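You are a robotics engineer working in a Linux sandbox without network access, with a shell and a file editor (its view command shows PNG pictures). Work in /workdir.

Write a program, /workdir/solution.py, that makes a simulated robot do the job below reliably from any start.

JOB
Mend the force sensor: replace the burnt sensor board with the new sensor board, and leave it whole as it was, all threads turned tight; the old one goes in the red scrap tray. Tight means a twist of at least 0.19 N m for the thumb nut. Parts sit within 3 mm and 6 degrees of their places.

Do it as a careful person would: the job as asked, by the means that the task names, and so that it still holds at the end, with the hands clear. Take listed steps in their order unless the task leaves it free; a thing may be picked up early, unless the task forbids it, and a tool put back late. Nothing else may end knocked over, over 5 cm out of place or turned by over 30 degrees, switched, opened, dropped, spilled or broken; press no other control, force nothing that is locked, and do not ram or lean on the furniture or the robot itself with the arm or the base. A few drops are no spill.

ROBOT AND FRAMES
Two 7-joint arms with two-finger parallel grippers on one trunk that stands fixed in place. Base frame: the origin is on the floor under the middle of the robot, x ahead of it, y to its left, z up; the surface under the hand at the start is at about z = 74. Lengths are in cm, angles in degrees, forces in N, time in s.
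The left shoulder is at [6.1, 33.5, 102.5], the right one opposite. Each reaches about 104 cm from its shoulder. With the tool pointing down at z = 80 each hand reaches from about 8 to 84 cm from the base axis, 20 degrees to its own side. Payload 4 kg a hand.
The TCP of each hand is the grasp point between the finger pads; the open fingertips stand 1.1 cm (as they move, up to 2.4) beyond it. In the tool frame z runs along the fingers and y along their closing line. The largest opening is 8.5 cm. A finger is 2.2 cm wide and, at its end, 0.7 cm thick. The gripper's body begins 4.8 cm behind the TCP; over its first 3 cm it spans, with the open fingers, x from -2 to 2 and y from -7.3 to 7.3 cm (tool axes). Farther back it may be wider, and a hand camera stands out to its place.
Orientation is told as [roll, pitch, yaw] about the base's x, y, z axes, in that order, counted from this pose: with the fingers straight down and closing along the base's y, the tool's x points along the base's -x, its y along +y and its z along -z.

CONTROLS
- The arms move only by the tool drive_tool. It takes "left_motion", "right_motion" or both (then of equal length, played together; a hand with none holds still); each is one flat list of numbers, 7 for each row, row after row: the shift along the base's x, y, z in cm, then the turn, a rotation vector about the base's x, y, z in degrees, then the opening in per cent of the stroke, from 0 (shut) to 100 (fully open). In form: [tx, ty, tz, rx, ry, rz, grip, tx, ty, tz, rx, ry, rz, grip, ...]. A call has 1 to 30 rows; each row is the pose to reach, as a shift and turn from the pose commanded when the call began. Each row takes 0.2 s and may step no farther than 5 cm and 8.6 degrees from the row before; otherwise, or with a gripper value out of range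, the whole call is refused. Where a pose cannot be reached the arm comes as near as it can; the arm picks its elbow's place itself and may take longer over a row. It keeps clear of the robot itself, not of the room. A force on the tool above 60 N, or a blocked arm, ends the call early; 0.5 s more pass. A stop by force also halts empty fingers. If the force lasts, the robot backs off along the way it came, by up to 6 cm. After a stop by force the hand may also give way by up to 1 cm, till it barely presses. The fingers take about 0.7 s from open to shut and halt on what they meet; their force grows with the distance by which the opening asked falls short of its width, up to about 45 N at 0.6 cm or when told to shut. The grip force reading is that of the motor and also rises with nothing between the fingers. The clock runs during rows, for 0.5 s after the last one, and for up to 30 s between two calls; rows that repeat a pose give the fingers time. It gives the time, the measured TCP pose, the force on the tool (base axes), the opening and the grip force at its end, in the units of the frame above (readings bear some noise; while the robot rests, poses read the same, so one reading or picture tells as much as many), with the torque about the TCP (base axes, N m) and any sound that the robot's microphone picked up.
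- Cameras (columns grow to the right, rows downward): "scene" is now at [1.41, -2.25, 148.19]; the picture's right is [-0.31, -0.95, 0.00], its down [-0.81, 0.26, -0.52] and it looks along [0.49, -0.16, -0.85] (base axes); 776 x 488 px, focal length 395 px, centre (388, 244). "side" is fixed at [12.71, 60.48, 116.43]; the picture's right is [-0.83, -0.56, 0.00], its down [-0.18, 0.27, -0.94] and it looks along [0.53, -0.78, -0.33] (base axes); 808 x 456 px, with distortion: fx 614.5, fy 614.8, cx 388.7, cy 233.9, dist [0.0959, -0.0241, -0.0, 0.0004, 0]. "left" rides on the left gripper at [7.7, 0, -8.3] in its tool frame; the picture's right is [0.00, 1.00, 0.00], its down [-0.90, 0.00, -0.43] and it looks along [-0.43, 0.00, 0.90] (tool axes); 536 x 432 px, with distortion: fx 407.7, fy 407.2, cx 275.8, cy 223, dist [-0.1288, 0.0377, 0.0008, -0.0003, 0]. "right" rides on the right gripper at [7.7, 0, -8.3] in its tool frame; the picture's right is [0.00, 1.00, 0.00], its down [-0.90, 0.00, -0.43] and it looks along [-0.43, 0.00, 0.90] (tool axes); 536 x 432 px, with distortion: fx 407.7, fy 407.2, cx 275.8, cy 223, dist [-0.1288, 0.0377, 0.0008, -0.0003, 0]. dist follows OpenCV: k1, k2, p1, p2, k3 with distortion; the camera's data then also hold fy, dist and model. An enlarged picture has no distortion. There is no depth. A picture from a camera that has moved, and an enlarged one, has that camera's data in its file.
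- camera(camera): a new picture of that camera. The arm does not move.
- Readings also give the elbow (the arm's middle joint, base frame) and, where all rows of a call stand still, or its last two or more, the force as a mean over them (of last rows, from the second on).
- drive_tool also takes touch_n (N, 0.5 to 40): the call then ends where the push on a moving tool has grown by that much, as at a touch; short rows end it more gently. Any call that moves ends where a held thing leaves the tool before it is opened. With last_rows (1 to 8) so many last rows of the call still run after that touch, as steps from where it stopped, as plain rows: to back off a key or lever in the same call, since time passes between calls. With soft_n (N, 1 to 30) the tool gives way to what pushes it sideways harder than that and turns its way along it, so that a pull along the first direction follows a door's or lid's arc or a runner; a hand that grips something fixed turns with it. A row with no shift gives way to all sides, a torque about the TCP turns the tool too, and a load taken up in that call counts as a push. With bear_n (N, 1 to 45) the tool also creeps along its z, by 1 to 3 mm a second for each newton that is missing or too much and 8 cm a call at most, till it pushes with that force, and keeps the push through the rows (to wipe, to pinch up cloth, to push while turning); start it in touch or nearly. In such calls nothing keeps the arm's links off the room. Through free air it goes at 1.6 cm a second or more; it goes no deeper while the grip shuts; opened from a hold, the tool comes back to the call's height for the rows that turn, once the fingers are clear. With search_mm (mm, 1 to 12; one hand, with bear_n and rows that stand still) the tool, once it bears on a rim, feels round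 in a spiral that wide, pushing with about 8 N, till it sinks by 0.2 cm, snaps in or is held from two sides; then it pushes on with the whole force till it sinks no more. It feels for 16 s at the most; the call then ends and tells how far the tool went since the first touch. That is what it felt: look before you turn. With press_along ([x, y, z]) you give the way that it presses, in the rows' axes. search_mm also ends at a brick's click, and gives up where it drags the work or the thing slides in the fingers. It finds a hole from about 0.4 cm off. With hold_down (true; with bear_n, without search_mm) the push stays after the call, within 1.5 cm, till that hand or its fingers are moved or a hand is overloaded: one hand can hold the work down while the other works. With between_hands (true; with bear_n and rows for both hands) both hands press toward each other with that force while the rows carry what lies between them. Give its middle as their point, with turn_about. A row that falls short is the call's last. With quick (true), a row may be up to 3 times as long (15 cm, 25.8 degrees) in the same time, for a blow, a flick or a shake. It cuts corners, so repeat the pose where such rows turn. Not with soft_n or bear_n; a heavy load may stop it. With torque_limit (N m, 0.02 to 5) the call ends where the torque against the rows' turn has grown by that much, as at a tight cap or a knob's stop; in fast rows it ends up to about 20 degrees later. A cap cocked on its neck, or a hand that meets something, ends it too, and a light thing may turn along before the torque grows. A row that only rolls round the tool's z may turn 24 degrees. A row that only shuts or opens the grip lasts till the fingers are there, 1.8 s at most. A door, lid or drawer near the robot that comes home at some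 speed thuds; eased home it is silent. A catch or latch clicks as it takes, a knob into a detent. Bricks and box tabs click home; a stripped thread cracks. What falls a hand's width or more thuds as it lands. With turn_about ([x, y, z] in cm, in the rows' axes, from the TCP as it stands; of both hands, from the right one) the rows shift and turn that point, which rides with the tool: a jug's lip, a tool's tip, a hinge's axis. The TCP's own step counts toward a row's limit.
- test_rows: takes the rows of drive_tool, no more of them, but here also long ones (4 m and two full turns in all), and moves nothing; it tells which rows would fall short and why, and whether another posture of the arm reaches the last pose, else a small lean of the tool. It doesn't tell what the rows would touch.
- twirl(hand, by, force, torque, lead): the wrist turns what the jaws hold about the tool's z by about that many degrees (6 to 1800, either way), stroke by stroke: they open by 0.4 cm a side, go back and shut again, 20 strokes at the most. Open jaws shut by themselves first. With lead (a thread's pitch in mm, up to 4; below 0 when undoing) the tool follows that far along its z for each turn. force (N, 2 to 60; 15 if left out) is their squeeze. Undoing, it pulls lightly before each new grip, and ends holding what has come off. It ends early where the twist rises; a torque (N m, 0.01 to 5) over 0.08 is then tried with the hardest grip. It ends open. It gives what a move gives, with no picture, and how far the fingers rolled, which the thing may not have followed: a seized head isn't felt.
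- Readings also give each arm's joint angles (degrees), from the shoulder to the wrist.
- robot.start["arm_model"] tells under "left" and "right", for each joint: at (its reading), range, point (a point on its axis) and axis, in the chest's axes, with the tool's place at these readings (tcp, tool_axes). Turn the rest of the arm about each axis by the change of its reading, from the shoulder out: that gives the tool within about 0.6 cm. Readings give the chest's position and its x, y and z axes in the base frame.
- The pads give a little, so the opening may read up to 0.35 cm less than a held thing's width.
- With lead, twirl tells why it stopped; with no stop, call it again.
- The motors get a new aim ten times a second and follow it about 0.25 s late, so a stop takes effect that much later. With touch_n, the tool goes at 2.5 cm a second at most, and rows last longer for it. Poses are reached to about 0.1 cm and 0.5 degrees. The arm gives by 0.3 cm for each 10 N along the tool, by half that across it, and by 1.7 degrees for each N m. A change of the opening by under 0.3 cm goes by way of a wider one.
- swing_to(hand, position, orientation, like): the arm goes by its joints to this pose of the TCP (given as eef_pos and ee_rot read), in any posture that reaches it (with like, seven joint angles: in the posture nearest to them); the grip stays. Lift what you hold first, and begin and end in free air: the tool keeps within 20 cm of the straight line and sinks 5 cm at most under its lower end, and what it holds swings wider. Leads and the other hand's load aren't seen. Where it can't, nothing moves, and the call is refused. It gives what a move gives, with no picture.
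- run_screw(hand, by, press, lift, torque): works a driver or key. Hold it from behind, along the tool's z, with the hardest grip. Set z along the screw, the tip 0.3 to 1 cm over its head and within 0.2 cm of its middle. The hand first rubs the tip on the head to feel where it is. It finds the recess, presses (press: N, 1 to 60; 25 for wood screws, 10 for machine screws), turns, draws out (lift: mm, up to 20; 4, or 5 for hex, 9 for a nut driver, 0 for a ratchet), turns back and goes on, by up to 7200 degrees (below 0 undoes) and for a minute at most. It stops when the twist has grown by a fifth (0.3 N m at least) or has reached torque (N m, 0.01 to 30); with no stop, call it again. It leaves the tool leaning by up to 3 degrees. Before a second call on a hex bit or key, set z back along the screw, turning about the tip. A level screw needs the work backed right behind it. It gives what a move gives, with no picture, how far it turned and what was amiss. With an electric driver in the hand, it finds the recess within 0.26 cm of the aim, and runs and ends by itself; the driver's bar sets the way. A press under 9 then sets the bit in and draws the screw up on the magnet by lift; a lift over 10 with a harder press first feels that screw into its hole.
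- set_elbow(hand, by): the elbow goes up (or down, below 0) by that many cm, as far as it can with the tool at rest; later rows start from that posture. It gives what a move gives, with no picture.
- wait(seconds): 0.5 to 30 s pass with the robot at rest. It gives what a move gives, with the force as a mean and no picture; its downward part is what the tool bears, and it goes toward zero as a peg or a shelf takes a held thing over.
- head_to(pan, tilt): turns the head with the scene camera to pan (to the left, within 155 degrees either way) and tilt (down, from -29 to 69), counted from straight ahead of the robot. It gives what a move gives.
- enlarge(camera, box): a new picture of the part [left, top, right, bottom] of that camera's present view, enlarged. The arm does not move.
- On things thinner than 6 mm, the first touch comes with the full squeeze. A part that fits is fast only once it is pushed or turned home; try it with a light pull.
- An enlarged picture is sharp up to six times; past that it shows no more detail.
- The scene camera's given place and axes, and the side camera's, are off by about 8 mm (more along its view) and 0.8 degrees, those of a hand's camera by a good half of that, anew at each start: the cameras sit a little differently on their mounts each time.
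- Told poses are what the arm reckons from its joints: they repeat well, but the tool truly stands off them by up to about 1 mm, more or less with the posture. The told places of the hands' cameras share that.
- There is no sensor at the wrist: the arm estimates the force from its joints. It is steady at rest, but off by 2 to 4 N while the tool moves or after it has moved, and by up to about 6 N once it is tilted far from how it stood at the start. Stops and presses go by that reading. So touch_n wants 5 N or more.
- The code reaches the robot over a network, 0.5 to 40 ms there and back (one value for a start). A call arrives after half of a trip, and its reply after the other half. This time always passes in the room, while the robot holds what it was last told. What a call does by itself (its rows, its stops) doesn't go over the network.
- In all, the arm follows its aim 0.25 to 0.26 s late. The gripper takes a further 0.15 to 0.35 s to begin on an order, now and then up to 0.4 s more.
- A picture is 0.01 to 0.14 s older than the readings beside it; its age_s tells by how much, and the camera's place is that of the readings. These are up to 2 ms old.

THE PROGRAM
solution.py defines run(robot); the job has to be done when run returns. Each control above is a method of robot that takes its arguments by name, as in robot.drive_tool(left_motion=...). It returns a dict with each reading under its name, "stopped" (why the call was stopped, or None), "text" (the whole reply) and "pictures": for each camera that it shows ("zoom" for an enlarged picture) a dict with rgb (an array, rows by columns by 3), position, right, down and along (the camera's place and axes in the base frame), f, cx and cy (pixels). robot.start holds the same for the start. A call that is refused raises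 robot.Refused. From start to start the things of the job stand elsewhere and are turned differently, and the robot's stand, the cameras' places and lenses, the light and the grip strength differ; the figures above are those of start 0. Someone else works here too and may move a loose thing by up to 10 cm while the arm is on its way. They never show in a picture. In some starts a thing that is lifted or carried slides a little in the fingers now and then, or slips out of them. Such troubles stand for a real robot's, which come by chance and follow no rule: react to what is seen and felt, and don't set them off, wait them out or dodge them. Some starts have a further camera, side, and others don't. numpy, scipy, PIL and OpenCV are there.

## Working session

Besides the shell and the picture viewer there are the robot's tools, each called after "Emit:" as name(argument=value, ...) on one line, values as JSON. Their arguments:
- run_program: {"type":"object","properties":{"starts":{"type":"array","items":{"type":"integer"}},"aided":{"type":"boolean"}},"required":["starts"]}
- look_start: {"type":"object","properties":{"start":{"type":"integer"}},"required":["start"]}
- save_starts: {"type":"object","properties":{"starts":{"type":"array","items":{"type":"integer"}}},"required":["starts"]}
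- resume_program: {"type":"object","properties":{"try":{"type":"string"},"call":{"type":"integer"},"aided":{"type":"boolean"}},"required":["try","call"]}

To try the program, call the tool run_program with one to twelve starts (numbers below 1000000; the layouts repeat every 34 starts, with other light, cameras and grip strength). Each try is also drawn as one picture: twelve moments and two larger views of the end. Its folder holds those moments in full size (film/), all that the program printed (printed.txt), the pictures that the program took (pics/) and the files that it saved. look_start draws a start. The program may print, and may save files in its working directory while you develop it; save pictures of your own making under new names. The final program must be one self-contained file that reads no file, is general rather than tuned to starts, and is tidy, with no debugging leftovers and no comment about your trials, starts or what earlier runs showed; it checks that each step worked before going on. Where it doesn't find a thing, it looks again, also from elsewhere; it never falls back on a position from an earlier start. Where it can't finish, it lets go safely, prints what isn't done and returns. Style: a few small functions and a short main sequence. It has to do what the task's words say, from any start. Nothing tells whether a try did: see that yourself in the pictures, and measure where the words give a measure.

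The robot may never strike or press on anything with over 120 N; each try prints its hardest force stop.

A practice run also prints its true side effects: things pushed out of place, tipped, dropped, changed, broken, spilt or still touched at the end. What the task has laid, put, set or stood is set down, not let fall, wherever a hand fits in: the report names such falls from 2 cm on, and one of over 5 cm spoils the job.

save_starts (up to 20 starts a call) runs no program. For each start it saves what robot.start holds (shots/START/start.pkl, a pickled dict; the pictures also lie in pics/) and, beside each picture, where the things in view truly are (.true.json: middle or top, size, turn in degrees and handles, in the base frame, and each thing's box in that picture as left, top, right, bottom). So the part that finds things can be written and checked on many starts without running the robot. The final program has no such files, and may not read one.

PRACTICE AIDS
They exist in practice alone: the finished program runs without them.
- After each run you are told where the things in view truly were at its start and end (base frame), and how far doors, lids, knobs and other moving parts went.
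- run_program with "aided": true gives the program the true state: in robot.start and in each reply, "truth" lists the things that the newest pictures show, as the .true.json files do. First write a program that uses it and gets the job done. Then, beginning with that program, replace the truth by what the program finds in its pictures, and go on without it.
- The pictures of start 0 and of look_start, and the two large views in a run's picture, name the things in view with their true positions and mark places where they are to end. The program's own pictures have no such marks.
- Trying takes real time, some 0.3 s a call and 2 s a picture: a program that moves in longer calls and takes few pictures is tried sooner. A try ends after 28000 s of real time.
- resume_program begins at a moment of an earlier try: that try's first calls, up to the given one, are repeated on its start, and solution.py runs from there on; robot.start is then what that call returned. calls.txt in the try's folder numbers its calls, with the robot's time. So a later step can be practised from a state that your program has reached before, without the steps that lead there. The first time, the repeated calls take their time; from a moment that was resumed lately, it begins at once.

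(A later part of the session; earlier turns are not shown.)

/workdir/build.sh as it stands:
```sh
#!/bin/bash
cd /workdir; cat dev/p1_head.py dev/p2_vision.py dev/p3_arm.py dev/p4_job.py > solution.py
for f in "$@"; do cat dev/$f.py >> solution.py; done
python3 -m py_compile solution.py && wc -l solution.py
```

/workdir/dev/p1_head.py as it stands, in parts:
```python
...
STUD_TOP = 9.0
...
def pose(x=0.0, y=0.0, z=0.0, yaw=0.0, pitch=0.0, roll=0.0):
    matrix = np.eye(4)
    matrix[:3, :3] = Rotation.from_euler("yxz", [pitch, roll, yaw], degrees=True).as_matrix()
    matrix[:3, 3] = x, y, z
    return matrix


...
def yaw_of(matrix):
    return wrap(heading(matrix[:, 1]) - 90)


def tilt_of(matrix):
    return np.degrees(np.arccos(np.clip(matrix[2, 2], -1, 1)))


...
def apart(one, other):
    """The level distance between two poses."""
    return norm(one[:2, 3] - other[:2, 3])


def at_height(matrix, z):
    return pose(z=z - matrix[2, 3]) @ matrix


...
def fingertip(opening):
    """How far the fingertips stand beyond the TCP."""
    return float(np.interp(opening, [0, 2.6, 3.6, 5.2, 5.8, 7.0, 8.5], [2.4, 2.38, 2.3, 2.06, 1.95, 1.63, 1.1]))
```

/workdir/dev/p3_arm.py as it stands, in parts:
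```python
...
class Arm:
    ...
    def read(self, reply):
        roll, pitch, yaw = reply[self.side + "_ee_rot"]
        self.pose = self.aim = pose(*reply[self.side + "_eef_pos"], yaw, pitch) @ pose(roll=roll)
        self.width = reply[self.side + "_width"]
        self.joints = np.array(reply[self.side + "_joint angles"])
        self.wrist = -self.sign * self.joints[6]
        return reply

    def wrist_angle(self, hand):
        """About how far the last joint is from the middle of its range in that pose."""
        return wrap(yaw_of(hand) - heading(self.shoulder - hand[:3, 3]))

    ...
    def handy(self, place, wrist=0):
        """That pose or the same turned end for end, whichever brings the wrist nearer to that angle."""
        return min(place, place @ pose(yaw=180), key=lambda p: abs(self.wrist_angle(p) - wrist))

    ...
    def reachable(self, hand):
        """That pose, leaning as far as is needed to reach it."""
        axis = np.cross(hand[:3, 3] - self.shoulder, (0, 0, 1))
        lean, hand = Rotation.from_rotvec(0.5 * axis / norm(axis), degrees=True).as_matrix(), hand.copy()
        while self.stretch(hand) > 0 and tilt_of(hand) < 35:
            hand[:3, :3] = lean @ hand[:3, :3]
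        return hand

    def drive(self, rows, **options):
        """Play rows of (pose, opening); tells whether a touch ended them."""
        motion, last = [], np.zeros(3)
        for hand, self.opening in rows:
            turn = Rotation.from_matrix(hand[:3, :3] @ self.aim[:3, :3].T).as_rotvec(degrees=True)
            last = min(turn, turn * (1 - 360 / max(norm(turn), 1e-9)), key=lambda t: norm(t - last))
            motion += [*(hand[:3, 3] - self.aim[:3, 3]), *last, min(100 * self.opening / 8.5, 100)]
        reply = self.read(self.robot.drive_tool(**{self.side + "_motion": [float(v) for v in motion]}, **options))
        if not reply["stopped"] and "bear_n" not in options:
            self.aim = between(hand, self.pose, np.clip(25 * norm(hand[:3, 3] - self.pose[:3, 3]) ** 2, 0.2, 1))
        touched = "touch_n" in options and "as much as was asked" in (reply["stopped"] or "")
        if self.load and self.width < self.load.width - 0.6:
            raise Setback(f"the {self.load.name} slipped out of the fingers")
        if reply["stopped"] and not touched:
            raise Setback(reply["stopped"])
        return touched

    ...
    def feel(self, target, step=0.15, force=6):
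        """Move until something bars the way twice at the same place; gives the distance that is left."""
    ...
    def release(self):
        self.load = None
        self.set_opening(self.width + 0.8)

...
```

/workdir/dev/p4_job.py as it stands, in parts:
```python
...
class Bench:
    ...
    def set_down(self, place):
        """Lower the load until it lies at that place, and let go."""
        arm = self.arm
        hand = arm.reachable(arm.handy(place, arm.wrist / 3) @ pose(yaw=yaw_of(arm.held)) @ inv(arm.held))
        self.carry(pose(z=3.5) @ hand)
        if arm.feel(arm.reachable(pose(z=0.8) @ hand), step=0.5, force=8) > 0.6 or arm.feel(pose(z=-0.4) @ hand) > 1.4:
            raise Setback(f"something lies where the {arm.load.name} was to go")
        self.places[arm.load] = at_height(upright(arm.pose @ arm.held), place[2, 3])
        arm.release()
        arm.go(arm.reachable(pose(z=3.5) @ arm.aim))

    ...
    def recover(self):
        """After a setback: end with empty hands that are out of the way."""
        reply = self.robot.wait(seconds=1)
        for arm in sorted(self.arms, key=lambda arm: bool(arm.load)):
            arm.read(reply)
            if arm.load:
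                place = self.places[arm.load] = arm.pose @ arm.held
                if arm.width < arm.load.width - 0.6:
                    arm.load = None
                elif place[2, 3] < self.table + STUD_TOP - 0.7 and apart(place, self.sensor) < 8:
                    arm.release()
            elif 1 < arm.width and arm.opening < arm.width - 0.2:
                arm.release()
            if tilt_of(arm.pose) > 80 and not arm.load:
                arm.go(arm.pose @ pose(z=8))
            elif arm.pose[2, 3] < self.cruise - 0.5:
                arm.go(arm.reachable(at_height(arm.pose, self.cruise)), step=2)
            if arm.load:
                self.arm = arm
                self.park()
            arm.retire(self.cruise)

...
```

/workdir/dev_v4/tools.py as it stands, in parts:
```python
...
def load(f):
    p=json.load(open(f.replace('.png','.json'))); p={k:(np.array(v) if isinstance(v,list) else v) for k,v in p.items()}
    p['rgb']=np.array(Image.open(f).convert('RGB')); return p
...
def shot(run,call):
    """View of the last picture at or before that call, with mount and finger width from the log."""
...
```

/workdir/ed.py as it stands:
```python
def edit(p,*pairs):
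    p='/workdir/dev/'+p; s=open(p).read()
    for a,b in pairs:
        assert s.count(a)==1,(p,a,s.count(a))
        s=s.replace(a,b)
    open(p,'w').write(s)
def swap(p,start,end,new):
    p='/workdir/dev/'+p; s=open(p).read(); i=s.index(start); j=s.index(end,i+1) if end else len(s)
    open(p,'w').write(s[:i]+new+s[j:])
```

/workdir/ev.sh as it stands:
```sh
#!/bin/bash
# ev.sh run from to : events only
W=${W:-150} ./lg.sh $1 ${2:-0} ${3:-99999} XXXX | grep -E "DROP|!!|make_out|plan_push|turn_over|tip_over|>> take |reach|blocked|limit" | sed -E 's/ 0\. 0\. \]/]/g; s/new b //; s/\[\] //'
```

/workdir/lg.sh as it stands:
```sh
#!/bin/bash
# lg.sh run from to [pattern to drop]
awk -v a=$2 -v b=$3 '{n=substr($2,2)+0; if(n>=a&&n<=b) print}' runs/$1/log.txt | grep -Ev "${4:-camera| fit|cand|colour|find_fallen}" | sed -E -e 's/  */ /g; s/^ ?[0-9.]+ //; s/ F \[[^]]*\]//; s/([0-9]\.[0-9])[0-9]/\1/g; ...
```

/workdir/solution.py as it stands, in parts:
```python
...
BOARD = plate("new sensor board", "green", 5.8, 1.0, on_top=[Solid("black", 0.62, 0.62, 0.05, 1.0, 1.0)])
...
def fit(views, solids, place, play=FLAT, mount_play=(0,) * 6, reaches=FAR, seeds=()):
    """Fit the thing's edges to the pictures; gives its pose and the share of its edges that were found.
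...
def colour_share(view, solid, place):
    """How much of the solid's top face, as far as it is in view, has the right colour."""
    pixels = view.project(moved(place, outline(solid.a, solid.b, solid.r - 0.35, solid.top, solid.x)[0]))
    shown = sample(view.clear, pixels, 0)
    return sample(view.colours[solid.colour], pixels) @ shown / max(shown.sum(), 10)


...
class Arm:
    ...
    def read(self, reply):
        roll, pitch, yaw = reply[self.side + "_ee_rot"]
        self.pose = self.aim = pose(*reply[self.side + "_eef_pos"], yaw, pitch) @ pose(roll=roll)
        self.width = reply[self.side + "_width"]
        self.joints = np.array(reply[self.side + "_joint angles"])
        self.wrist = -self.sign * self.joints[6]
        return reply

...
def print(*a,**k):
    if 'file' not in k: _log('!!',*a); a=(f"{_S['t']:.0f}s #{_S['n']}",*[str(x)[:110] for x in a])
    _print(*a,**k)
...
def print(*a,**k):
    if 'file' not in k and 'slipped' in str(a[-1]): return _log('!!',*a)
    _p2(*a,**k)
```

```bash
cd /workdir && ./build.sh; grep -c DROP runs/028*/log.txt | sed 's/.*://' | tr '\n' ' '; W=170 ./ev.sh 028_start1 185 620 | grep -v None; grep -A3 "DROP dust" runs/028_start1/log.txt | sed -E 's/  */ /g' | cut -c1-200; echo; W=170 ./ev.sh 028_start11 190 360; W=120 ./lg.sh 028_start11 262 288
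```

```text
1319 solution.py
5 7 6 4 4 5 3 5 #186 >> take tool plate [ 69.5 -5.0 81.1 -90.8] G(0.0 [ 69.5 -5.0 83.3 -90.8] 6.8)
#190 DROP tool plate [ 7.0 -5.0 14.3 -0.0 0.0 0.0]
#192 !! Setback: the tool plate slipped out of the fingers
#208 make_out tool plate -> [[ 63.1 -13.6 74.6 86.8 -0.3 -14.0]0] [([62.9 -13.6 75.6] -93.0 14)]
#208 >> take tool plate [ 63.1 -13.6 74.6 86.8 -0.3 -14.0] G(0.2 [ 62.6 -13.6 76.7 -93.1 0.3 14.0] 6.8)
#232 make_out tool plate -> [[ 64.4 -33.5 73.9 89.0]0] [([64.5 -33.5 74.9] -91.0 0)]
#235 >> take dust seal [ 69.5 -5.0 80.2 -90.7] G(0.0 [ 69.5 -5.0 82.5 -90.7] 6.4)
#247 >> take cross [ 69.5 -5.0 79.0 -90.7] G(0.0 [ 69.5 -5.0 81.1 -90.7] 7.0)
#259 >> take spacer frame [ 69.5 -5.0 78.0 -90.6] G(0.0 [ 69.5 -5.0 80.3 -90.6] 6.4)
#271 >> take burnt b [ 69.5 -5.0 77.0 -90.6] G(0.0 [ 69.5 -5.0 79.1 -90.6] 7.0)
#290 >> take burnt b [55.2 13.9 74.0 89.4] G(0.2 [55.2 13.9 76.1 89.4] 7.0)
#313 >> take [ 62.1 -21.8 74.0 171.7] G(0.1 [ 62.1 -21.8 76.1 171.7] 7.0)
#317 DROP [ 1.4 -1.0 14.3 -8.2 -0. 0. ]
#319 !! Setback: the slipped out of the fingers
#339 make_out -> [[ 63.1 -4.8 74.7 88.5 -0.7 -13.6]180] [([62.9 -4.8 75.2] -91.0 167)]
#339 >> take [ 63.1 -4.8 74.7 88.5 -0.7 -13.6] G(40.2 [ 62.6 -3.6 76.8 -91.4 0.7 13.6] 7.0)
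#339 plan_push [ 63.1 -4.8 74.7 88.5 -0.7 -13.6] -> [-0.8[ 66.6 2.3 77.9 154.0][-0.4 -0.9 0. ]8] 
#357 make_out -> [[62.1 -5.7 73.9 89.0]180] [([62.1 -5.7 74.5] -91.0 180)]
#357 >> take [62.1 -5.7 73.9 89.0] G(40.2 [ 62.1 -4.5 76.1 -90.9] 7.0)
#357 plan_push [62.1 -5.7 73.9 89.0] -> [-0.3[ 63.4 2.5 76.8 166.3 16. 0. ][-0.2 -0.9 0. ]8] 
#375 make_out -> [[ 60.1 -14.2 73.9 -89.6]180] [([60.1 -14.2 74.5] -89.0 180)]
#375 >> take [ 60.1 -14.2 73.9 -89.6] G(0.2 [ 60.1 -15.4 76.1 -89.6] 7.0)
#379 >> turn_over 
#412 make_out -> [[48.3 -6.5 73.9 88.9]0] [([48.3 -6.6 74.5] 89.0 0)]
#418 >> take [48.4 -6.5 74.0 89.1] G(0.2 [ 48.4 -6.5 76.1 -90.8] 7.0)
#439 >> take spacer frame [ 56.7 -43.7 74.0 89.1] G(0.3 [ 56.7 -43.7 76.3 -90.9] 6.4)
#460 >> take cross [ 47.1 -20.0 74.0 89.1] G(0.2 [ 47.1 -20.0 76.1 -90.8] 7.0)
#464 DROP cross [ 0.0 -5.2 14.3 -0.]
#466 !! Setback: the cross slipped out of the fingers
#486 make_out cross -> [[56.2 -1.9 73.9 24.8]180] [([56.2 -2.0 74.6] -155.0 180)]
#486 >> take cross [56.2 -1.9 73.9 24.8] G(0.1 [ 57.3 -1.4 76.1 -155.1] 7.0)
#490 >> turn_over 
#521 make_out cross -> [[ 51.9 -17.2 73.9 -90.9]0] [([52.0 -17.2 74.6] 89.0 0)]
#527 >> take cross [ 52.0 -17.1 74.0 88.9] G(0.2 [ 52.0 -17.1 76.1 -91.0] 7.0)
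#548 >> take dust seal [ 53.7 -30.7 74.0 89.1] G(0.3 [ 53.7 -30.7 76.3 -90.8] 6.4)
#552 DROP dust seal [ 0.0 -2.6 14.3 0.]
#554 !! Setback: the dust seal slipped out of the fingers
1039.0 #552 DROP dust seal [ 0.03 -2.63 14.3 0. 0. 0. ]
1043.3 #553 drive r 19 [69.59, -5.06, 86.18] [-0.1, 0.2, -90.6] w 6.39 0.1 F [0.1, 0.6, -1.2] j [-29, 30, 58]
1045.0 #554 drive r 1 [69.55, -5.08, 86.19] [-0.2, 0.2, -90.5] w 1.43 46.9 F [-1.1, -0.6, 0.2] j [-29, 30, 58]
1045.0 #554 !! Setback: the dust seal slipped out of the fingers

#194 make_out second nut -> [[ 66.8 23.4 73.9 -28.9]89.9] [([67.1 23.4 75.2] -119.0 90) ([56.5 -8.6 74.9] -135.0 0)]
#194 >> take second nut [ 66.8 23.4 73.9 -28.9] G(25.1 [ 66.8 23.4 76.9 151.0] 3.8)
#198 >> tip_over 68
#219 make_out second nut -> [[47.9 0.2 73.6 -0.]180] [([48.0 0.2 74.9] 103.0 180) ([56.5 -8.6 74.9] -135.0 0)]
#219 >> take second nut [47.9 0.2 73.6 -0.] G(0.1 [ 47.9 0.2 76.6 120.] 3.8)
#223 !! Setback: the fingers missed the second nut
#239 make_out second nut -> [[43.9 6.7 73.6 -0.]180] [([44.0 6.7 74.9] 107.0 180) ([56.5 -8.6 74.9] -135.0 0)]
#239 >> take second nut [43.9 6.7 73.6 -0.] G(0.1 [ 43.9 6.7 76.5 150.] 3.8)
#243 >> tip_over 68
#265 make_out second nut -> [[47.9 -3.7 74.0 80.1]89.7] [([47.8 -3.5 75.2] -10.0 90) ([56.5 -8.6 74.9] -135.0 0)]
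#265 >> take second nut [47.9 -3.7 74.0 80.1] G(0.6 [47.9 -3.7 76.9 80.1] 3.8)
#269 >> tip_over 68
#271 drive r 18 [46.1 3.3 88.2] [-4.9 58.6 94.9] w 2.4 42.0 j [47 27 -123] right hand out of reach approached as far as the arm can: row 14 (row 14: joint 6 at its end (1
#272 drive r 24 {'touch_n': 8} [46.0 3.5 86.8] [-4.5 59.6 95.6] w 2.4 42.2 j [42 25 -125] right hand out of reach approached as far as the arm can: row 4 (row 4: joint 6 
#272 !! Setback: something lies where the second nut was to go
#276 drive r 7 [46.5 3.0 88.3] [-4.5 60.1 95.7] w 2.4 42.1 j [40 26 -124] right hand out of reach approached as far as the arm can: row 1 (row 1: joint 6 at its end (1 is
#277 drive r 27 {'touch_n': 8} [47.2 2.4 86.8] [-4.6 60.5 94.8] w 2.4 42.0 j [42 25 -124] right hand out of reach approached as far as the arm can: row 5 (row 5: joint 6 
#277 !! Setback: something lies where the second nut was to go
#281 drive r 7 [47.2 2.1 88.2] [-4.5 60.6 94.9] w 2.4 41.6 j [49 26 -121] right hand out of reach approached as far as the arm can: row 1 (row 1: joint 6 at its end (1 is
#282 drive r 26 {'touch_n': 8} [47.7 1.6 86.9] [-4.5 61.0 94.1] w 2.4 41.3 j [44 26 -124] right hand out of reach approached as far as the arm can: row 4 (row 4: joint 6 
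#282 !! Setback: something lies where the second nut was to go
#305 make_out second nut -> [[48.9 -7.4 73.9 -0.]0] [([48.9 -7.4 74.9] -68.0 0) ([56.5 -8.6 74.9] -135.0 0)]
#309 >> take tool plate [64.3 -0.0 81.0 89.6] G(0.0 [64.3 -0.0 83.2 89.6] 6.8)
#321 >> take dust seal [64.3 -0.0 80.1 89.9] G(0.0 [64.3 -0.0 82.4 89.9] 6.4)
#333 >> take cross [64.3 -0.0 78.9 89.8] G(0.0 [64.3 -0.0 81.1 89.8] 7.0)
#345 >> take spacer frame [64.3 -0.0 77.9 89.9] G(0.0 [64.3 -0.0 80.2 89.9] 6.4)
#357 >> take burnt b [64.3 -0.0 76.9 89.8] G(0.0 [64.3 -0.0 79.1 89.8] 7.0)
#263 drive r 2 [43.9 -4.5 91.3] [0.2 -0.2 -90.6] w 8.4 0.2 j [-16 92 44]
#264 drive r 1 [43.9 -4.5 91.2] [0.1 -0.2 -90.6] w 8.4 0.0 j [-16 92 44]
#265 make_out [] second nut -> [[47.9 -3.7 74.0 80.1 0. 0. ]89.7] [([47.8 -3.5 75.2] -10.0 90) ([56.5 -8.6 74.9] -135.0 
#265 >> take second nut [47.9 -3.7 74.0 80.1 0. 0. ] G(0.6 [47.9 -3.7 76.9 80.1 0. 0. ] 3.8)
#266 drive r 26 [47.9 -3.7 78.9] [-0.2 -0.1 80.1] w 3.8 0.1 j [29 93 -112]
#267 drive r 7 {'touch_n': 8} [47.9 -3.6 77.0] [-0.2 -0.1 80.1] w 3.8 0.1 j [28 93 -111]
#268 drive r 1 [47.9 -3.6 77.0] [-0.2 -0.1 80.1] w 2.4 42.3 j [28 93 -111]
#269 drive r 6 {'touch_n': 20} [47.9 -3.7 79.9] [-0.2 -0.1 80.1] w 2.4 41.3 j [29 93 -112]
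#269 >> tip_over 68
#270 >> set_down [ 46.2 2.8 73.9 -80. 0. 0. ]
#271 drive r 18 [46.1 3.3 88.2] [-4.9 58.6 94.9] w 2.4 42.0 j [47 27 -123] right hand out of reach approached as far as 
#272 drive r 24 {'touch_n': 8} [46.0 3.5 86.8] [-4.5 59.6 95.6] w 2.4 42.2 j [42 25 -125] right hand out of reach approa
#272 !! Setback: something lies where the second nut was to go
#272 >> recover 
#273 wait {'seconds': 1}
#274 drive r 1 [46.1 3.5 88.2] [-4.6 59.6 95.6] w 2.4 41.5 j [48 26 -122]
#274 >> park 
#275 >> set_down [ 50.7 -3.2 73.9 -90.4 0. 0. ]
#276 drive r 7 [46.5 3.0 88.3] [-4.5 60.1 95.7] w 2.4 42.1 j [40 26 -124] right hand out of reach approached as far as t
#277 drive r 27 {'touch_n': 8} [47.2 2.4 86.8] [-4.6 60.5 94.8] w 2.4 42.0 j [42 25 -124] right hand out of reach approa
#277 !! Setback: something lies where the second nut was to go
#277 >> recover 
#278 wait {'seconds': 1}
#279 drive r 1 [47.1 2.4 88.2] [-4.6 60.5 94.8] w 2.4 41.7 j [49 26 -122]
#279 >> park 
#280 >> set_down [ 51. -4.1 73.9 -90.4 0. 0. ]
#281 drive r 7 [47.2 2.1 88.2] [-4.5 60.6 94.9] w 2.4 41.6 j [49 26 -121] right hand out of reach approached as far as t
#282 drive r 26 {'touch_n': 8} [47.7 1.6 86.9] [-4.5 61.0 94.1] w 2.4 41.3 j [44 26 -124] right hand out of reach approa
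#282 !! Setback: something lies where the second nut was to go
#282 >> recover 
#283 wait {'seconds': 1}
#284 drive r 1 [47.6 1.6 88.2] [-4.5 61.0 94.1] w 2.4 41.3 j [49 26 -121]
#284 >> park 
#285 >> set_down [ 49.2 -8.3 73.9 -90.4 0. 0. ]
#286 drive r 7 [49.2 -6.5 79.4] [-0.9 67.9 88.6] w 2.4 41.6 j [48 31 -126]
#287 drive r 6 {'touch_n': 8} [49.2 -6.5 76.7] [-0.8 67.9 88.7] w 2.4 41.7 j [48 28 -128]
#288 drive r 8 {'touch_n': 6} [49.2 -6.4 75.9] [-0.8 67.9 88.7] w 2.4 41.6 j [48 26 -128] TOUCH
```

```bash
cd /workdir && W=130 ./lg.sh 028_start1 554 566 "camera|cand|fit|colour"; cat > /tmp/e.py <<'EOF'
from ed import *
edit('p4_job.py',("""                if arm.width < arm.load.width - 0.6:
                    arm.load = None
                elif place[2, 3] < self.table + STUD_TOP - 0.7 and apart(place, self.sensor) < 8:
                    arm.release()
            elif 1 < arm.width and arm.opening < arm.width - 0.2:
                arm.release()
""","""                if place[2, 3] < self.table + STUD_TOP - 0.7 and apart(place, self.sensor) < 8:
                    arm.load = None
                elif arm.lost_load():
                    arm.load = None
                    if arm.pinches():
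                        arm.feel(at_height(arm.pose, self.table + fingertip(0) + 0.2), step=0.4)
            if arm.pinches() and not arm.load:
                arm.release()
"""),
("""        hand = arm.reachable(arm.handy(place, arm.wrist / 3) @ pose(yaw=yaw_of(arm.held)) @ inv(arm.held))
""","""        place = arm.handy(place, arm.wrist / 3 if tilt_of(arm.held) < 25 else 0)
        hand = arm.reachable(place @ pose(yaw=yaw_of(arm.held)) @ inv(arm.held))
"""))
edit('p3_arm.py',("""        self.width = reply[self.side + "_width"]
""","""        self.width, self.squeeze = reply[self.side + "_width"], reply[self.side + "_finger_force"]
"""),("""        if self.load and self.width < self.load.width - 0.6:
""","""        if self.lost_load():
"""),('''    def wrist_angle(self, hand):''','''    def lost_load(self):
        return self.load and self.width < self.load.width - 0.6

    def pinches(self):
        return self.width > 0.3 and self.squeeze > 3

    def wrist_angle(self, hand):'''))
EOF
PYTHONPATH=. python3 /tmp/e.py; ./build.sh log
```

```text
#554 drive r 1 [69.5 -5.0 86.1] [-0.2 0.2 -90.5] w 1.4 46.9 j [-29 30 58]
#554 !! Setback: the dust seal slipped out of the fingers
#554 >> recover 
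#555 wait {'seconds': 1}
#556 drive r 2 [69.5 -5.0 88.3] [-0.1 0.2 -90.6] w 1.4 46.6 j [-29 27 59]
#557 drive r 14 [35.9 -45.9 102.0] [0.1 -0.3 -90.5] w 1.4 46.8 j [-37 106 108]
#558 swing r 0 {'position': [36.0 -46.0 102.0] 'orientation': [0 0 -90] 'like': [-24 5 0 107 0 69 114]} [36.0 -46.0 102.0] [-0.2 -
#558 >> put_on dust seal
#559 drive r 14 [69.4 -5.9 88.3] [0.0 0.2 -90.7] w 1.4 46.9 j [-7 30 64]
#560 drive r 1 [69.5 -5.9 88.3] [0.1 0.2 -90.7] w 1.4 46.4 j [-7 30 64]
#561 track_sensor [new bspacer framecrossdust seal] -> False [ 69.5 -5.0 74.0 -90.7 0. 0. ]
#562 drive r 3 [69.4 -6.0 98.2] [2.5 1.4 -90.6] w 1.4 46.5 j [-7 19 65]
#563 drive r 1 [69.4 -6.0 98.3] [2.6 1.4 -90.7] w 1.4 47.3 j [-7 19 65]
#564 track_sensor [new bspacer framecrossdust seal] -> False [ 69.5 -5.0 74.0 -90.7 0. 0. ]
#565 drive r 3 [69.5 -6.0 88.3] [0.0 0.0 -90.7] w 1.4 46.9 j [-7 30 64]
#566 drive r 1 [69.5 -6.0 88.3] [0.0 0.0 -90.7] w 1.4 46.9 j [-7 30 64]
1382 solution.py
```

```bash
cd /workdir && cat > /tmp/e.py <<'EOF'
from ed import *
edit('p4_job.py',("            if arm.pinches() and not arm.load:\n","            if arm.width > arm.opening + 0.2 and not arm.load:\n"))
EOF
PYTHONPATH=. python3 /tmp/e.py; grep -h twirl runs/026_start4[12]/log.txt | sed -E 's/.* j \[[^]]*\]//' | cut -c1-330; grep -h twirl runs/02[56]*/log.txt | sed -E 's/.* j \[[^]]*\]//; s/-?[0-9.]+/N/g' | sort | uniq -c | cut -c1-300; grep -hoiE "(sound|heard|crack|thud|click)[^;]{0,40}" runs/02[56]*/log.txt | sed -E 's/[0-9.]+/N/g' | sort | uniq -c
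```

```text
 fingers rolled: 43.0 strokes: 2 stopped: the twist at the wrist rose to the torque asked for
 fingers rolled: 1.0 strokes: 2 stopped: the twist at the wrist rose to the torque asked for
 fingers rolled: 70.0 strokes: 3 stopped: the twist at the wrist rose to the torque asked for
 fingers rolled: 2.0 strokes: 2 stopped: the twist at the wrist rose to the torque asked for
 fingers rolled: 47.0 strokes: 2 stopped: the twist at the wrist rose to the torque asked for
 fingers rolled: 1.0 strokes: 2 stopped: the twist at the wrist rose to the torque asked for
 fingers rolled: 71.0 strokes: 3 stopped: the twist at the wrist rose to the torque asked for
 fingers rolled: 1.0 strokes: 2 stopped: the twist at the wrist rose to the torque asked for
     72  fingers rolled: N strokes: N stopped: the twist at the wrist rose to the torque asked for
      4  stops so far: N, the hardest at N N fingers rolled: N strokes: N stopped: the twist at the wrist rose to the torque asked for
      1 heard: thud stopped in row N (right hand): th
```

```bash
cd /workdir && ./build.sh && python3 - <<'EOF'
import ast,re,collections
s=open('solution.py').read(); t=ast.parse(s)
words=collections.Counter(re.findall(r'[A-Za-z_]\w*',re.sub(r'""".*?"""','',s,flags=re.S)))
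names=set()
for n in ast.walk(t):
    if isinstance(n,(ast.FunctionDef,ast.ClassDef)): names.add(n.name)
    if isinstance(n,ast.Name) and isinstance(n.ctx,ast.Store): names.add(n.id)
    if isinstance(n,ast.Attribute) and isinstance(n.ctx,ast.Store): names.add(n.attr)
    if isinstance(n,ast.alias): names.add(n.asname or n.name)
print('once:',[n for n in names if words[n]<2])
for f in ast.walk(t):
    if isinstance(f,ast.FunctionDef):
        st={n.id for n in ast.walk(f) if isinstance(n,ast.Name) and isinstance(n.ctx,ast.Store)}|{a.arg for a in f.args.args}
        ld={n.id for n in ast.walk(f) if isinstance(n,ast.Name) and isinstance(n.ctx,ast.Load)}
        if st-ld-{'_'}: print(f.name,st-ld-{'_'})
print(sorted([(f.end_lineno-f.lineno+1,f.name) for f in ast.walk(t) if isinstance(f,ast.FunctionDef)])[-8:], sum(isinstance(f,ast.FunctionDef) for f in ast.walk(t)))
print([i+1 for i,l in enumerate(s.split('\n')) if len(l)>120])
EOF
grep -n "#" solution.py | grep -v -- "-----"; cat > /tmp/a.py <<'EOF'
exec(open('dev/tools.py').read())
v=shot('026_start38',332)
print(fit([v],BOARD.solids,pose(200,100,74))[1], colour_share(v,BOARD.solids[-1],pose(200,100,74)), fit([v],NUT.solids,pose(*v.eye))[1])
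EOF
python3 /tmp/a.py
```

```text
1328 solution.py
once: ['run']
candidates {'score'}
[(20, 'take'), (20, 'turn_over'), (21, 'look_round'), (21, 'screw_on'), (22, 'measure_up'), (23, 'recover'), (25, 'search_pose'), (29, 'fit')] 126
[]
22:# An upright prism around (x, 0): a rectangle of half sides a, b, grown by the radius r.
73:# What the whole sensor is known by from afar: the nuts, the tool plate and the base plate.
302:# How far from the model's edges those of the picture are sought, in pixels, round by round.
682:        self.open_space = None  # On the MAP: the distance to the table's edge and to things that are not of the job.
685:        self.wary = False  # After a setback the part in question may lie anyhow.
0.0 0.0 0.0
```

```bash
cd /workdir && ./build.sh && wc -l solution.py && ls && ls runs | tail -5
```

```text
1328 solution.py
1328 solution.py
__pycache__
build.sh
cal.py
cases.py
dev
dev_v1
dev_v2
dev_v3
dev_v4
ed.py
ev.sh
lg.sh
mo.py
mont.py
nutcases.py
pics
runs
shots
solution.py
start0
stats.py
summ.py
t.py
t2.py
t3.py
t6.py
t7.py
v
028_start19
028_start2
028_start5
028_start7
028_start9
```

```bash
cd /workdir && sed -n 1,420p solution.py
```

```text
"""Mend the force sensor: take it apart, swap the burnt board for the new one, build it up again.

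Poses are 4 x 4 matrices in the base frame (cm).  A thing's frame lies in the middle of its
underside, x along its length and z up.  A hand's frame lies at the TCP: the fingers point
along -z and close along y, and the camera stands on the -x side.
"""
from collections import namedtuple
from contextlib import suppress
from copy import deepcopy
from functools import cached_property, lru_cache
from itertools import pairwise, product

import cv2
import numpy as np
from numpy.linalg import inv, norm
from scipy.ndimage import map_coordinates
from scipy.optimize import differential_evolution
from scipy.spatial.transform import Rotation

# ---------------------------------------------------------------- the things

# An upright prism around (x, 0): a rectangle of half sides a, b, grown by the radius r.
Solid = namedtuple("Solid", "colour a b r bottom top x holes", defaults=(0.0, ()))
Thing = namedtuple("Thing", "name width height solids")

STUDS = (-3.8, 3.8)
STUD_TOP = 9.0
PITCH = 0.125
THREAD_DEGREES = 2260
TRAY_FLOOR = 0.4


def plate(name, colour, width, height, holes=(), on_top=()):
    holes = tuple(holes) + tuple((x, 0, 0.5) for x in STUDS)
    return Thing(name, width, height, (*on_top, Solid(colour, 2.6, 0, width / 2 - 0.02, 0, height, 0, holes)))


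BURNT = plate("burnt sensor board", "brown", 5.8, 1.0)
BOARD = plate("new sensor board", "green", 5.8, 1.0, on_top=[Solid("black", 0.62, 0.62, 0.05, 1.0, 1.0)])
SPACER = plate("spacer frame", "black", 5.2, 1.0, [(0, 0, 1.82)])
CROSS = plate("measuring cross", "yellow", 5.8, 1.2, [(x, y, 0.9) for x in (-1.3, 1.3) for y in (-1.3, 1.3)],
              [Solid("orange", 0.28, 0.16, 0.02, 1.2, 1.2, x) for x in (-1.3, 1.3)])
SEAL = plate("dust seal", "red", 5.2, 0.9, [(0, 0, 1.62)])
COVER = plate("tool plate", "silver", 5.6, 1.0, on_top=[Solid("silver", 0, 0, 1.35, 1.0, 1.8)])
KNURL = Solid("black", 0, 0, 1.25, 0.4, 1.8)
COLLAR = Solid("black", 0, 0, 0.78, 0, 0.4)
NUTS = {Thing(f"{which} thumb nut", 2.6, 1.8, (KNURL,)): x for which, x in zip(("first", "second"), STUDS)}
TRAY = Thing("scrap tray", 11.5, 3.0, (Solid("red", 7.3, 4.55, 1.2, 2.99, 3.0),))
HOUSING = Thing("sensor housing", 6.2, 3.0, (Solid("yellow", 2.6, 0, 3.08, 1, 3), Solid("black", 6.9, 4.1, 0.1, 0, 1)))


def raised(solid, by, x=0.0):
    return solid._replace(bottom=solid.bottom + by, top=solid.top + by, x=x)


def level_of(parts):
    """The height of the housing with these parts on it."""
    return HOUSING.height + sum(part.height for part in parts if part not in NUTS)


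def sensor_solids(parts):
    """The solids of the housing with these parts on it, from the top down."""
    solids = list(HOUSING.solids)
    for k, part in enumerate(parts):
        if part not in NUTS:
            solids = [raised(solid, level_of(parts[:k])) for solid in part.solids] + solids
    return [raised(KNURL, level_of(parts), x) if nut in parts else Solid("silver", 0, 0, 0.3, STUD_TOP, STUD_TOP, x)
            for nut, x in NUTS.items()] + solids


STACK = [SPACER, CROSS, SEAL, COVER]
OLD_PARTS = [BURNT, *STACK, *NUTS]
# What the whole sensor is known by from afar: the nuts, the tool plate and the base plate.
SENSOR_MARKS = [sensor_solids(OLD_PARTS)[k] for k in (0, 1, 3, -1)]


# ---------------------------------------------------------------- geometry

def pose(x=0.0, y=0.0, z=0.0, yaw=0.0, pitch=0.0, roll=0.0):
    matrix = np.eye(4)
    matrix[:3, :3] = Rotation.from_euler("yxz", [pitch, roll, yaw], degrees=True).as_matrix()
    matrix[:3, 3] = x, y, z
    return matrix


def leaning(x, y, z, yaw, *lean):
    """The upright pose, leant by a rotation vector about the base's x and y."""
    matrix = pose(x, y, z, yaw)
    matrix[:3, :3] = Rotation.from_rotvec([*lean, 0], degrees=True).as_matrix() @ matrix[:3, :3]
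    return matrix


def heading(vector):
    return np.degrees(np.arctan2(vector[1], vector[0]))


def yaw_of(matrix):
    return wrap(heading(matrix[:, 1]) - 90)


def tilt_of(matrix):
    return np.degrees(np.arccos(np.clip(matrix[2, 2], -1, 1)))


def wrap(angle):
    return (angle + 180) % 360 - 180


def apart(one, other):
    """The level distance between two poses."""
    return norm(one[:2, 3] - other[:2, 3])


def at_height(matrix, z):
    return pose(z=z - matrix[2, 3]) @ matrix


def upright(matrix):
    return pose(*matrix[:3, 3], yaw_of(matrix))


def between(start, end, share):
    """The pose at that share of the way from one pose to another."""
    step = inv(start) @ end
    step[:3, :3] = Rotation.from_rotvec(share * Rotation.from_matrix(step[:3, :3]).as_rotvec()).as_matrix()
    step[:3, 3] *= share
    return start @ step


def moved(matrix, points):
    return np.asarray(points, float) @ matrix[:3, :3].T + matrix[:3, 3]


@lru_cache(maxsize=None)
def outline(a, b, r, z, x=0.0, y=0.0):
    """Points round a rounded rectangle at the height z, and their outward normals."""
    points, normals = [], []
    corners = np.array([(a, b), (-a, b), (-a, -b), (a, -b), (a, b)], float)
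    for k in range(4):
        arc = np.linspace(k, k + 1, int(4 + 4 * r), endpoint=False) * np.pi / 2
        count = int(3 * norm(corners[k + 1] - corners[k]))
        angles = np.r_[arc, np.full(count, (k + 1) * np.pi / 2)]
        core = np.vstack([np.tile(corners[k], (len(arc), 1)),
                          np.linspace(corners[k], corners[k + 1], count, endpoint=False)])
        normals.append(np.c_[np.cos(angles), np.sin(angles), np.zeros(len(angles))])
        points.append(np.c_[core + (x, y), np.full(len(core), z)] + r * normals[-1])
    return np.vstack(points), np.vstack(normals)


def hull_points(solid):
    return np.vstack([outline(solid.a, solid.b, solid.r, z, solid.x)[0] for z in (solid.bottom, solid.top)])


def lowest_of(thing, place):
    return moved(place, hull_points(thing.solids[-1]))[:, 2].min()


def outside(solid, place, points):
    """How far these points of the table lie outside the solid's footprint; below 0 within it."""
    x, y = np.moveaxis((points - place[:2, 3]) @ upright(place)[:2, :2] - (solid.x, 0), -1, 0)
    x, y = np.abs(x) - solid.a, np.abs(y) - solid.b
    return np.hypot(x.clip(0), y.clip(0)) + np.maximum(x, y).clip(max=0) - solid.r


def fingertip(opening):
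    """How far the fingertips stand beyond the TCP."""
    return float(np.interp(opening, [0, 2.6, 3.6, 5.2, 5.8, 7.0, 8.5], [2.4, 2.38, 2.3, 2.06, 1.95, 1.63, 1.1]))


# ---------------------------------------------------------------- seeing

CELL = 0.3
MAP = np.dstack(np.meshgrid(np.arange(15, 100, CELL), np.arange(-65, 65, CELL)))


class View:
    """A picture with its camera's pose; `mount` corrects the told pose."""

    def __init__(self, picture, mount):
        self.rgb = cv2.GaussianBlur(picture["rgb"].astype(np.float32), (0, 0), 0.8)
        self.told = np.eye(4)
        self.told[:3] = np.transpose([picture[key] for key in ("right", "down", "along", "position")])
        self.mount = mount
        self.focal = np.array([picture["f"], picture.get("fy", picture["f"])])
        self.centre = np.array([picture["cx"], picture["cy"]])
        self.dist = picture.get("dist", np.zeros(5))
        self.clear = np.ones(self.rgb.shape[:2], np.uint8)

    @property
    def eye(self):
        return (self.told @ self.mount)[:3, 3]

    def project(self, points):
        local = moved(inv(self.told @ self.mount), points)
        x, y = np.moveaxis(local[..., :2] / np.maximum(local[..., 2:], 0.5), -1, 0).clip(-3, 3)
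        k1, k2, p1, p2, k3 = self.dist
        rr = x * x + y * y
        radial = 1 + rr * (k1 + rr * (k2 + rr * k3))
        bent = np.stack([x * radial + 2 * p1 * x * y + p2 * (rr + 2 * x * x),
                         y * radial + 2 * p2 * x * y + p1 * (rr + 2 * y * y)], -1)
        return bent * self.focal + self.centre

    def hide(self, points, mask=None):
        """Strike out what the convex body with these corners covers."""
        hull = cv2.convexHull(np.round(self.project(points)).astype(np.int32))
        cv2.fillConvexPoly(self.clear if mask is None else mask, hull, 0)

    @cached_property
    def colours(self):
        """A mask for each colour, with the light judged by the blue table."""
        logs = np.log(self.rgb + 4)
        red, blue, light = logs[..., 0] - logs[..., 1], logs[..., 2] - logs[..., 1], self.rgb.mean(2) / 110
        table = (blue - red > 0.27) & (blue > 0.1) & (light > 0.4)
        if table.mean() > 0.03:
            red, blue = red - np.median(red[table]) - 0.2, blue - np.median(blue[table]) + 0.25
            light /= np.median(light[table])
        table = (blue - red > 0.25) & (blue > 0.08) & (light > 0.3)
        grey = ~table & (np.abs(red) < 0.2) & (blue > -0.2)
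        glare = grey & (light > 1.3) & (self.rgb[..., 1] > 170)
        masks = dict(table=table, black=grey & (light < 0.72), silver=grey & (light > 0.55),
                     green=(red < -0.25) & (blue < -0.08), red=(red > 0.6) & (blue > -0.45),
                     yellow=glare | (red > -0.12) & (red < 0.6) & (blue < np.where(light > 1.1, -0.15, -0.45)),
                     brown=(red > 0.13) & (red < 0.6) & (blue > -0.55) & (blue < -0.08) & (light < 0.9))
        return {name: mask.astype(np.float32) for name, mask in masks.items()}

    def keep_to_table(self):
        """Strike out all that lies beyond the table's edges."""
        table = cv2.morphologyEx(self.colours["table"].astype(np.uint8), cv2.MORPH_OPEN, np.ones((9, 9), np.uint8))
        patches = [c for c in cv2.findContours(table, cv2.RETR_EXTERNAL, cv2.CHAIN_APPROX_SIMPLE)[0]
                   if cv2.contourArea(c) > 0.05 * table.sum()]
        if patches:
            self.clear &= cv2.fillConvexPoly(0 * table, cv2.convexHull(np.vstack(patches)), 1)

    def from_above(self, mask, z):
        """A mask of the picture, laid on the MAP at the height z."""
        return sample(mask * self.clear, self.project(np.dstack([MAP, np.full(MAP.shape[:2], z)])))


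def sample(image, pixels, order=1):
    if image.ndim == 3:
        return np.stack([sample(channel, pixels) for channel in np.moveaxis(image, -1, 0)], -1)
    return map_coordinates(image, [pixels[..., 1], pixels[..., 0]], order=order)


def at_cells(chart, points):
    """The values that a chart of the MAP has at these points."""
    return sample(chart, (points[..., :2] - MAP[0, 0]) / CELL)


def spacing(free):
    """For each cell of the MAP, the distance to the nearest one that is not free."""
    return cv2.distanceTransform(cv2.medianBlur((free > 0.5).astype(np.uint8), 7), cv2.DIST_L2, 5) * CELL


def alike(colour, solid):
    """Whether that solid, or the soot on it, may be taken for something of this colour."""
    both = {colour, solid.colour}
    return (len(both) == 1 or both == {"silver", "yellow"} or both == {"silver", "black"} and solid.r < 1
            or (colour, solid.colour) == ("black", "brown"))


def visible_edges(view, solids, place):
    """Points and tangents, in the thing's frame, of the edges that the view shows."""
    eye = moved(inv(place), view.eye)
    clear, points, normals = view.clear.copy(), [], []
    for s in solids:
        near, far = (s.top, s.bottom) if eye[2] > s.bottom else (s.bottom, s.top)
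        rims = [outline(s.a, s.b, s.r, near, s.x)] + [outline(0, 0, r, near, s.x + x, y) for x, y, r in s.holes]
        foot, out = outline(s.a, s.b, s.r, far, s.x)
        facing = np.sum((eye - foot) * out, 1) * (s.top - s.bottom) > 1
        if s.colour == "black" and not s.a:
            rims = [(rims[0][0][~facing], out[~facing])]
        inner = cv2.erode(clear, np.ones((7, 7), np.uint8), borderValue=0)
        for rim, normal in rims + [(foot[facing], out[facing])]:
            shown = sample(inner, view.project(moved(place, rim)), 0) > 0
            points.append(rim[shown])
            normals.append(normal[shown])
        view.hide(moved(place, hull_points(s)), clear)
    return np.vstack(points), np.cross([0, 0, 1], np.vstack(normals))


def match_edges(view, solids, place, reach):
    """For each edge point the picture's edge within `reach` pixels: point, pixel, normal, contrast."""
    points, tangents = visible_edges(view, solids, place)
    pixels = view.project(moved(place, points))
    along = view.project(moved(place, points + 0.01 * tangents)) - pixels
    along /= norm(along, axis=1, keepdims=True)
    across = along[:, ::-1] * (1, -1)
    steps = np.arange(-reach - 1, reach + 1.01, 0.25)
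    line = pixels[:, None] + steps[:, None] * across[:, None]
    profile = sum(sample(view.rgb, line + side * along[:, None]) for side in (-2, 0, 2)) / 3
    contrast = norm(profile[:, 8:] - profile[:, :-8], axis=2)
    contrast *= sample(view.clear, line[:, 8:], 0) * sample(view.clear, line[:, :-8], 0)
    peaks = (contrast[:, 1:-1] >= contrast[:, 2:]) & (contrast[:, 1:-1] > contrast[:, :-2])
    contrast, steps = contrast[:, 1:-1] * peaks, steps[5:-5]
    best = np.argmax(contrast / (contrast + 25) * np.exp(-(steps / reach) ** 2), axis=1)
    return points, pixels + steps[best, None] * across, across, contrast[np.arange(len(best)), best]


FLAT = (3, 3, 0, 30, 0, 0)
MOUNT_ERROR = (0.4, 0.4, 0.7, 0.45, 0.45, 0.45)
# How far from the model's edges those of the picture are sought, in pixels, round by round.
FAR = (10, 10, 7, 5, 3, 2, 2)
CLOSE = (7, 5, 3, 2, 2)
JAGGED = (10, 10, 7, 5, 4, 4)


def fit(views, solids, place, play=FLAT, mount_play=(0,) * 6, reaches=FAR, seeds=()):
    """Fit the thing's edges to the pictures; gives its pose and the share of its edges that were found.

    `play` and `mount_play` tell how far the thing and the camera's mount may be off, in the terms of pose().
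    `seeds` are poses at which each picture by itself seems to show the thing."""
    spread, state, mount = np.r_[play, mount_play], np.zeros(12), views[0].mount

    def apply(state):
        for view in views:
            view.mount = mount @ pose(*(state * spread)[6:])
        return place @ pose(*(state * spread)[:6])

    def misses(state):
        at = apply(state)
        return np.concatenate([np.sum((view.project(moved(at, points)) - pixels) * across, 1)
                               for view, (points, pixels, across, _) in zip(views, matches)])

    for reach in reaches:
        matches = ([match_edges(view, solids, seed, 3) for view, seed in zip(views, seeds)]
                   or [match_edges(view, solids, apply(state), reach) for view in views])
        contrast, seeds = np.concatenate([match[3] for match in matches]), ()
        for _ in range(3):
            miss = misses(state)
            slope = np.transpose([(misses(state + 1e-4 * step) - miss) / 1e-4 if free else 0 * miss
                                  for step, free in zip(np.eye(12), spread)])
            weight = contrast ** 2 / (contrast ** 2 + 200) / (1 + (3 * miss / reach) ** 2) / reach
            state -= np.linalg.solve(slope.T * weight @ slope + np.eye(12), slope.T * weight @ miss + state)
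    found = (np.abs(misses(state)) < 0.8 * reaches[-1]) & (contrast > 7)
    return apply(state), found.sum() / max(len(found), 25)


def best_fit(views, solids, starts, *args, **options):
    return max((fit(views, solids, start, *args, **options) for start in starts), key=lambda result: result[1])


def edge_share(views, solids, place):
    """How much of these solids' edges the pictures show just there."""
    return fit(views, solids, place, (0.04, 0.04, 0.04, 0, 0, 0), reaches=(3, 2))[1]


def colour_share(view, solid, place):
    """How much of the solid's top face, as far as it is in view, has the right colour."""
    pixels = view.project(moved(place, outline(solid.a, solid.b, solid.r - 0.35, solid.top, solid.x)[0]))
    shown = sample(view.clear, pixels, 0)
    return sample(view.colours[solid.colour], pixels) @ shown / max(shown.sum(), 10)


def templates(solid, yaw):
    """Weights on the MAP's cells for a solid's face and for the band around it."""
    half = int((abs(solid.x) + np.hypot(solid.a, solid.b) + solid.r + 1.5) / CELL)
    cells, place = np.dstack(np.meshgrid(*2 * [np.arange(-half, half + 1) * CELL])), pose(yaw=yaw)
    distance = outside(solid, place, cells)
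    face, band = distance < 0, (distance > 0.2) & (distance < 1.3)
    for x, y, r in solid.holes:
        face &= norm(cells - place[:2, :2] @ (x, y), axis=2) > r
    return face / face.sum(), band / band.sum()


def candidates(view, solids, z, near=None, least=0.3):
    """Level poses at the height z where the picture has the solids' colours and shapes, the best first."""
    yaws = range(0, 180, 10) if any(s.a for s in solids) else [0 if near is None else yaw_of(near)]
    scores = np.ones((len(yaws), *MAP.shape[:2]), np.float32)
    for solid in solids:
        own, table = (view.from_above(view.colours[colour], z + solid.top) for colour in (solid.colour, "table"))
        for score, yaw in zip(scores, yaws):
            face, band = templates(solid, yaw)
            inside, around = cv2.filter2D(own - table / 2, -1, face), cv2.filter2D(table / 2 - own, -1, band)
            score *= (inside.clip(0) * (1 + around).clip(0) / 1.5) ** (1 / len(solids))
    best, found = scores.max(0), []
    best[best < least] = 0
    if near is not None:
        best /= 1 + norm(MAP - near[:2, 3], axis=2) / 20
    while best.max() > 0 and len(found) < 4:
        cell = np.unravel_index(best.argmax(), best.shape)
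        found.append(pose(*MAP[cell], z, yaws[scores[:, cell[0], cell[1]].argmax()]))
        best[norm(MAP - MAP[cell], axis=2) < 1.5 * (solids[-1].a + solids[-1].r)] = 0
    return found


def likeness(view, colour, surroundings):
    """For each pixel, from -1 to 1, how much it speaks for a thing of that colour among these (solid, pose).

    Silver that stands steep mirrors the table."""
    plain = (2 * view.colours[colour] - 1) * view.clear
    mirrored = view.colours["table"] * view.clear * (colour == "silver")
    gain = plain + 0.7 * mirrored
    for solid, place in surroundings[::-1]:
        region = np.ones_like(view.clear)
        view.hide(moved(place, hull_points(solid)), region)
        gain = np.where(region, gain, plain.clip(-0.3, 0.1 if alike(colour, solid) else 1) + 1.3 * mirrored)
    return gain


def enclosed(integral, polygons):
    """The sum of an image over each polygon, by its integral image, and each polygon's area."""
    corners = (polygons + 0.5).clip(0, np.array(integral.shape[::-1]) - 1)
    following = np.roll(corners, -1, axis=1)
    corners[..., 0] = following[..., 0] = (corners[..., 0] + following[..., 0]) / 2
    area = np.sum(corners[..., 0] * (following - corners)[..., 1], axis=1)
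    return np.sign(area) * [np.sum(sample(integral, following) - sample(integral, corners), axis=1), area]


def search_pose(views, gains, solid, space):
    """The pose of the solid's middle, near one of the points in `space`, at which its silhouettes gather
    most of the gains; None if none fits."""
    votes = sum(np.sqrt(sample(cv2.GaussianBlur(gain.clip(0), (0, 0), 8 * solid.r), view.project(space)))
                for view, gain in zip(views, gains))
    bounds = [*(space[votes.argmax(), :, None] + np.array([-1, 1]) * (solid.a + solid.r)),
              (-100, 100), (-100, 100), (-90, 90) if solid.a else (0, 0)]
    integrals, half = [cv2.integral(gain) for gain in gains], (solid.top - solid.bottom) / 2

    def gather(states, grow=0.0):
        turns = Rotation.from_euler("yxz", states[[4, 5, 3]].T, degrees=True).as_matrix()
```

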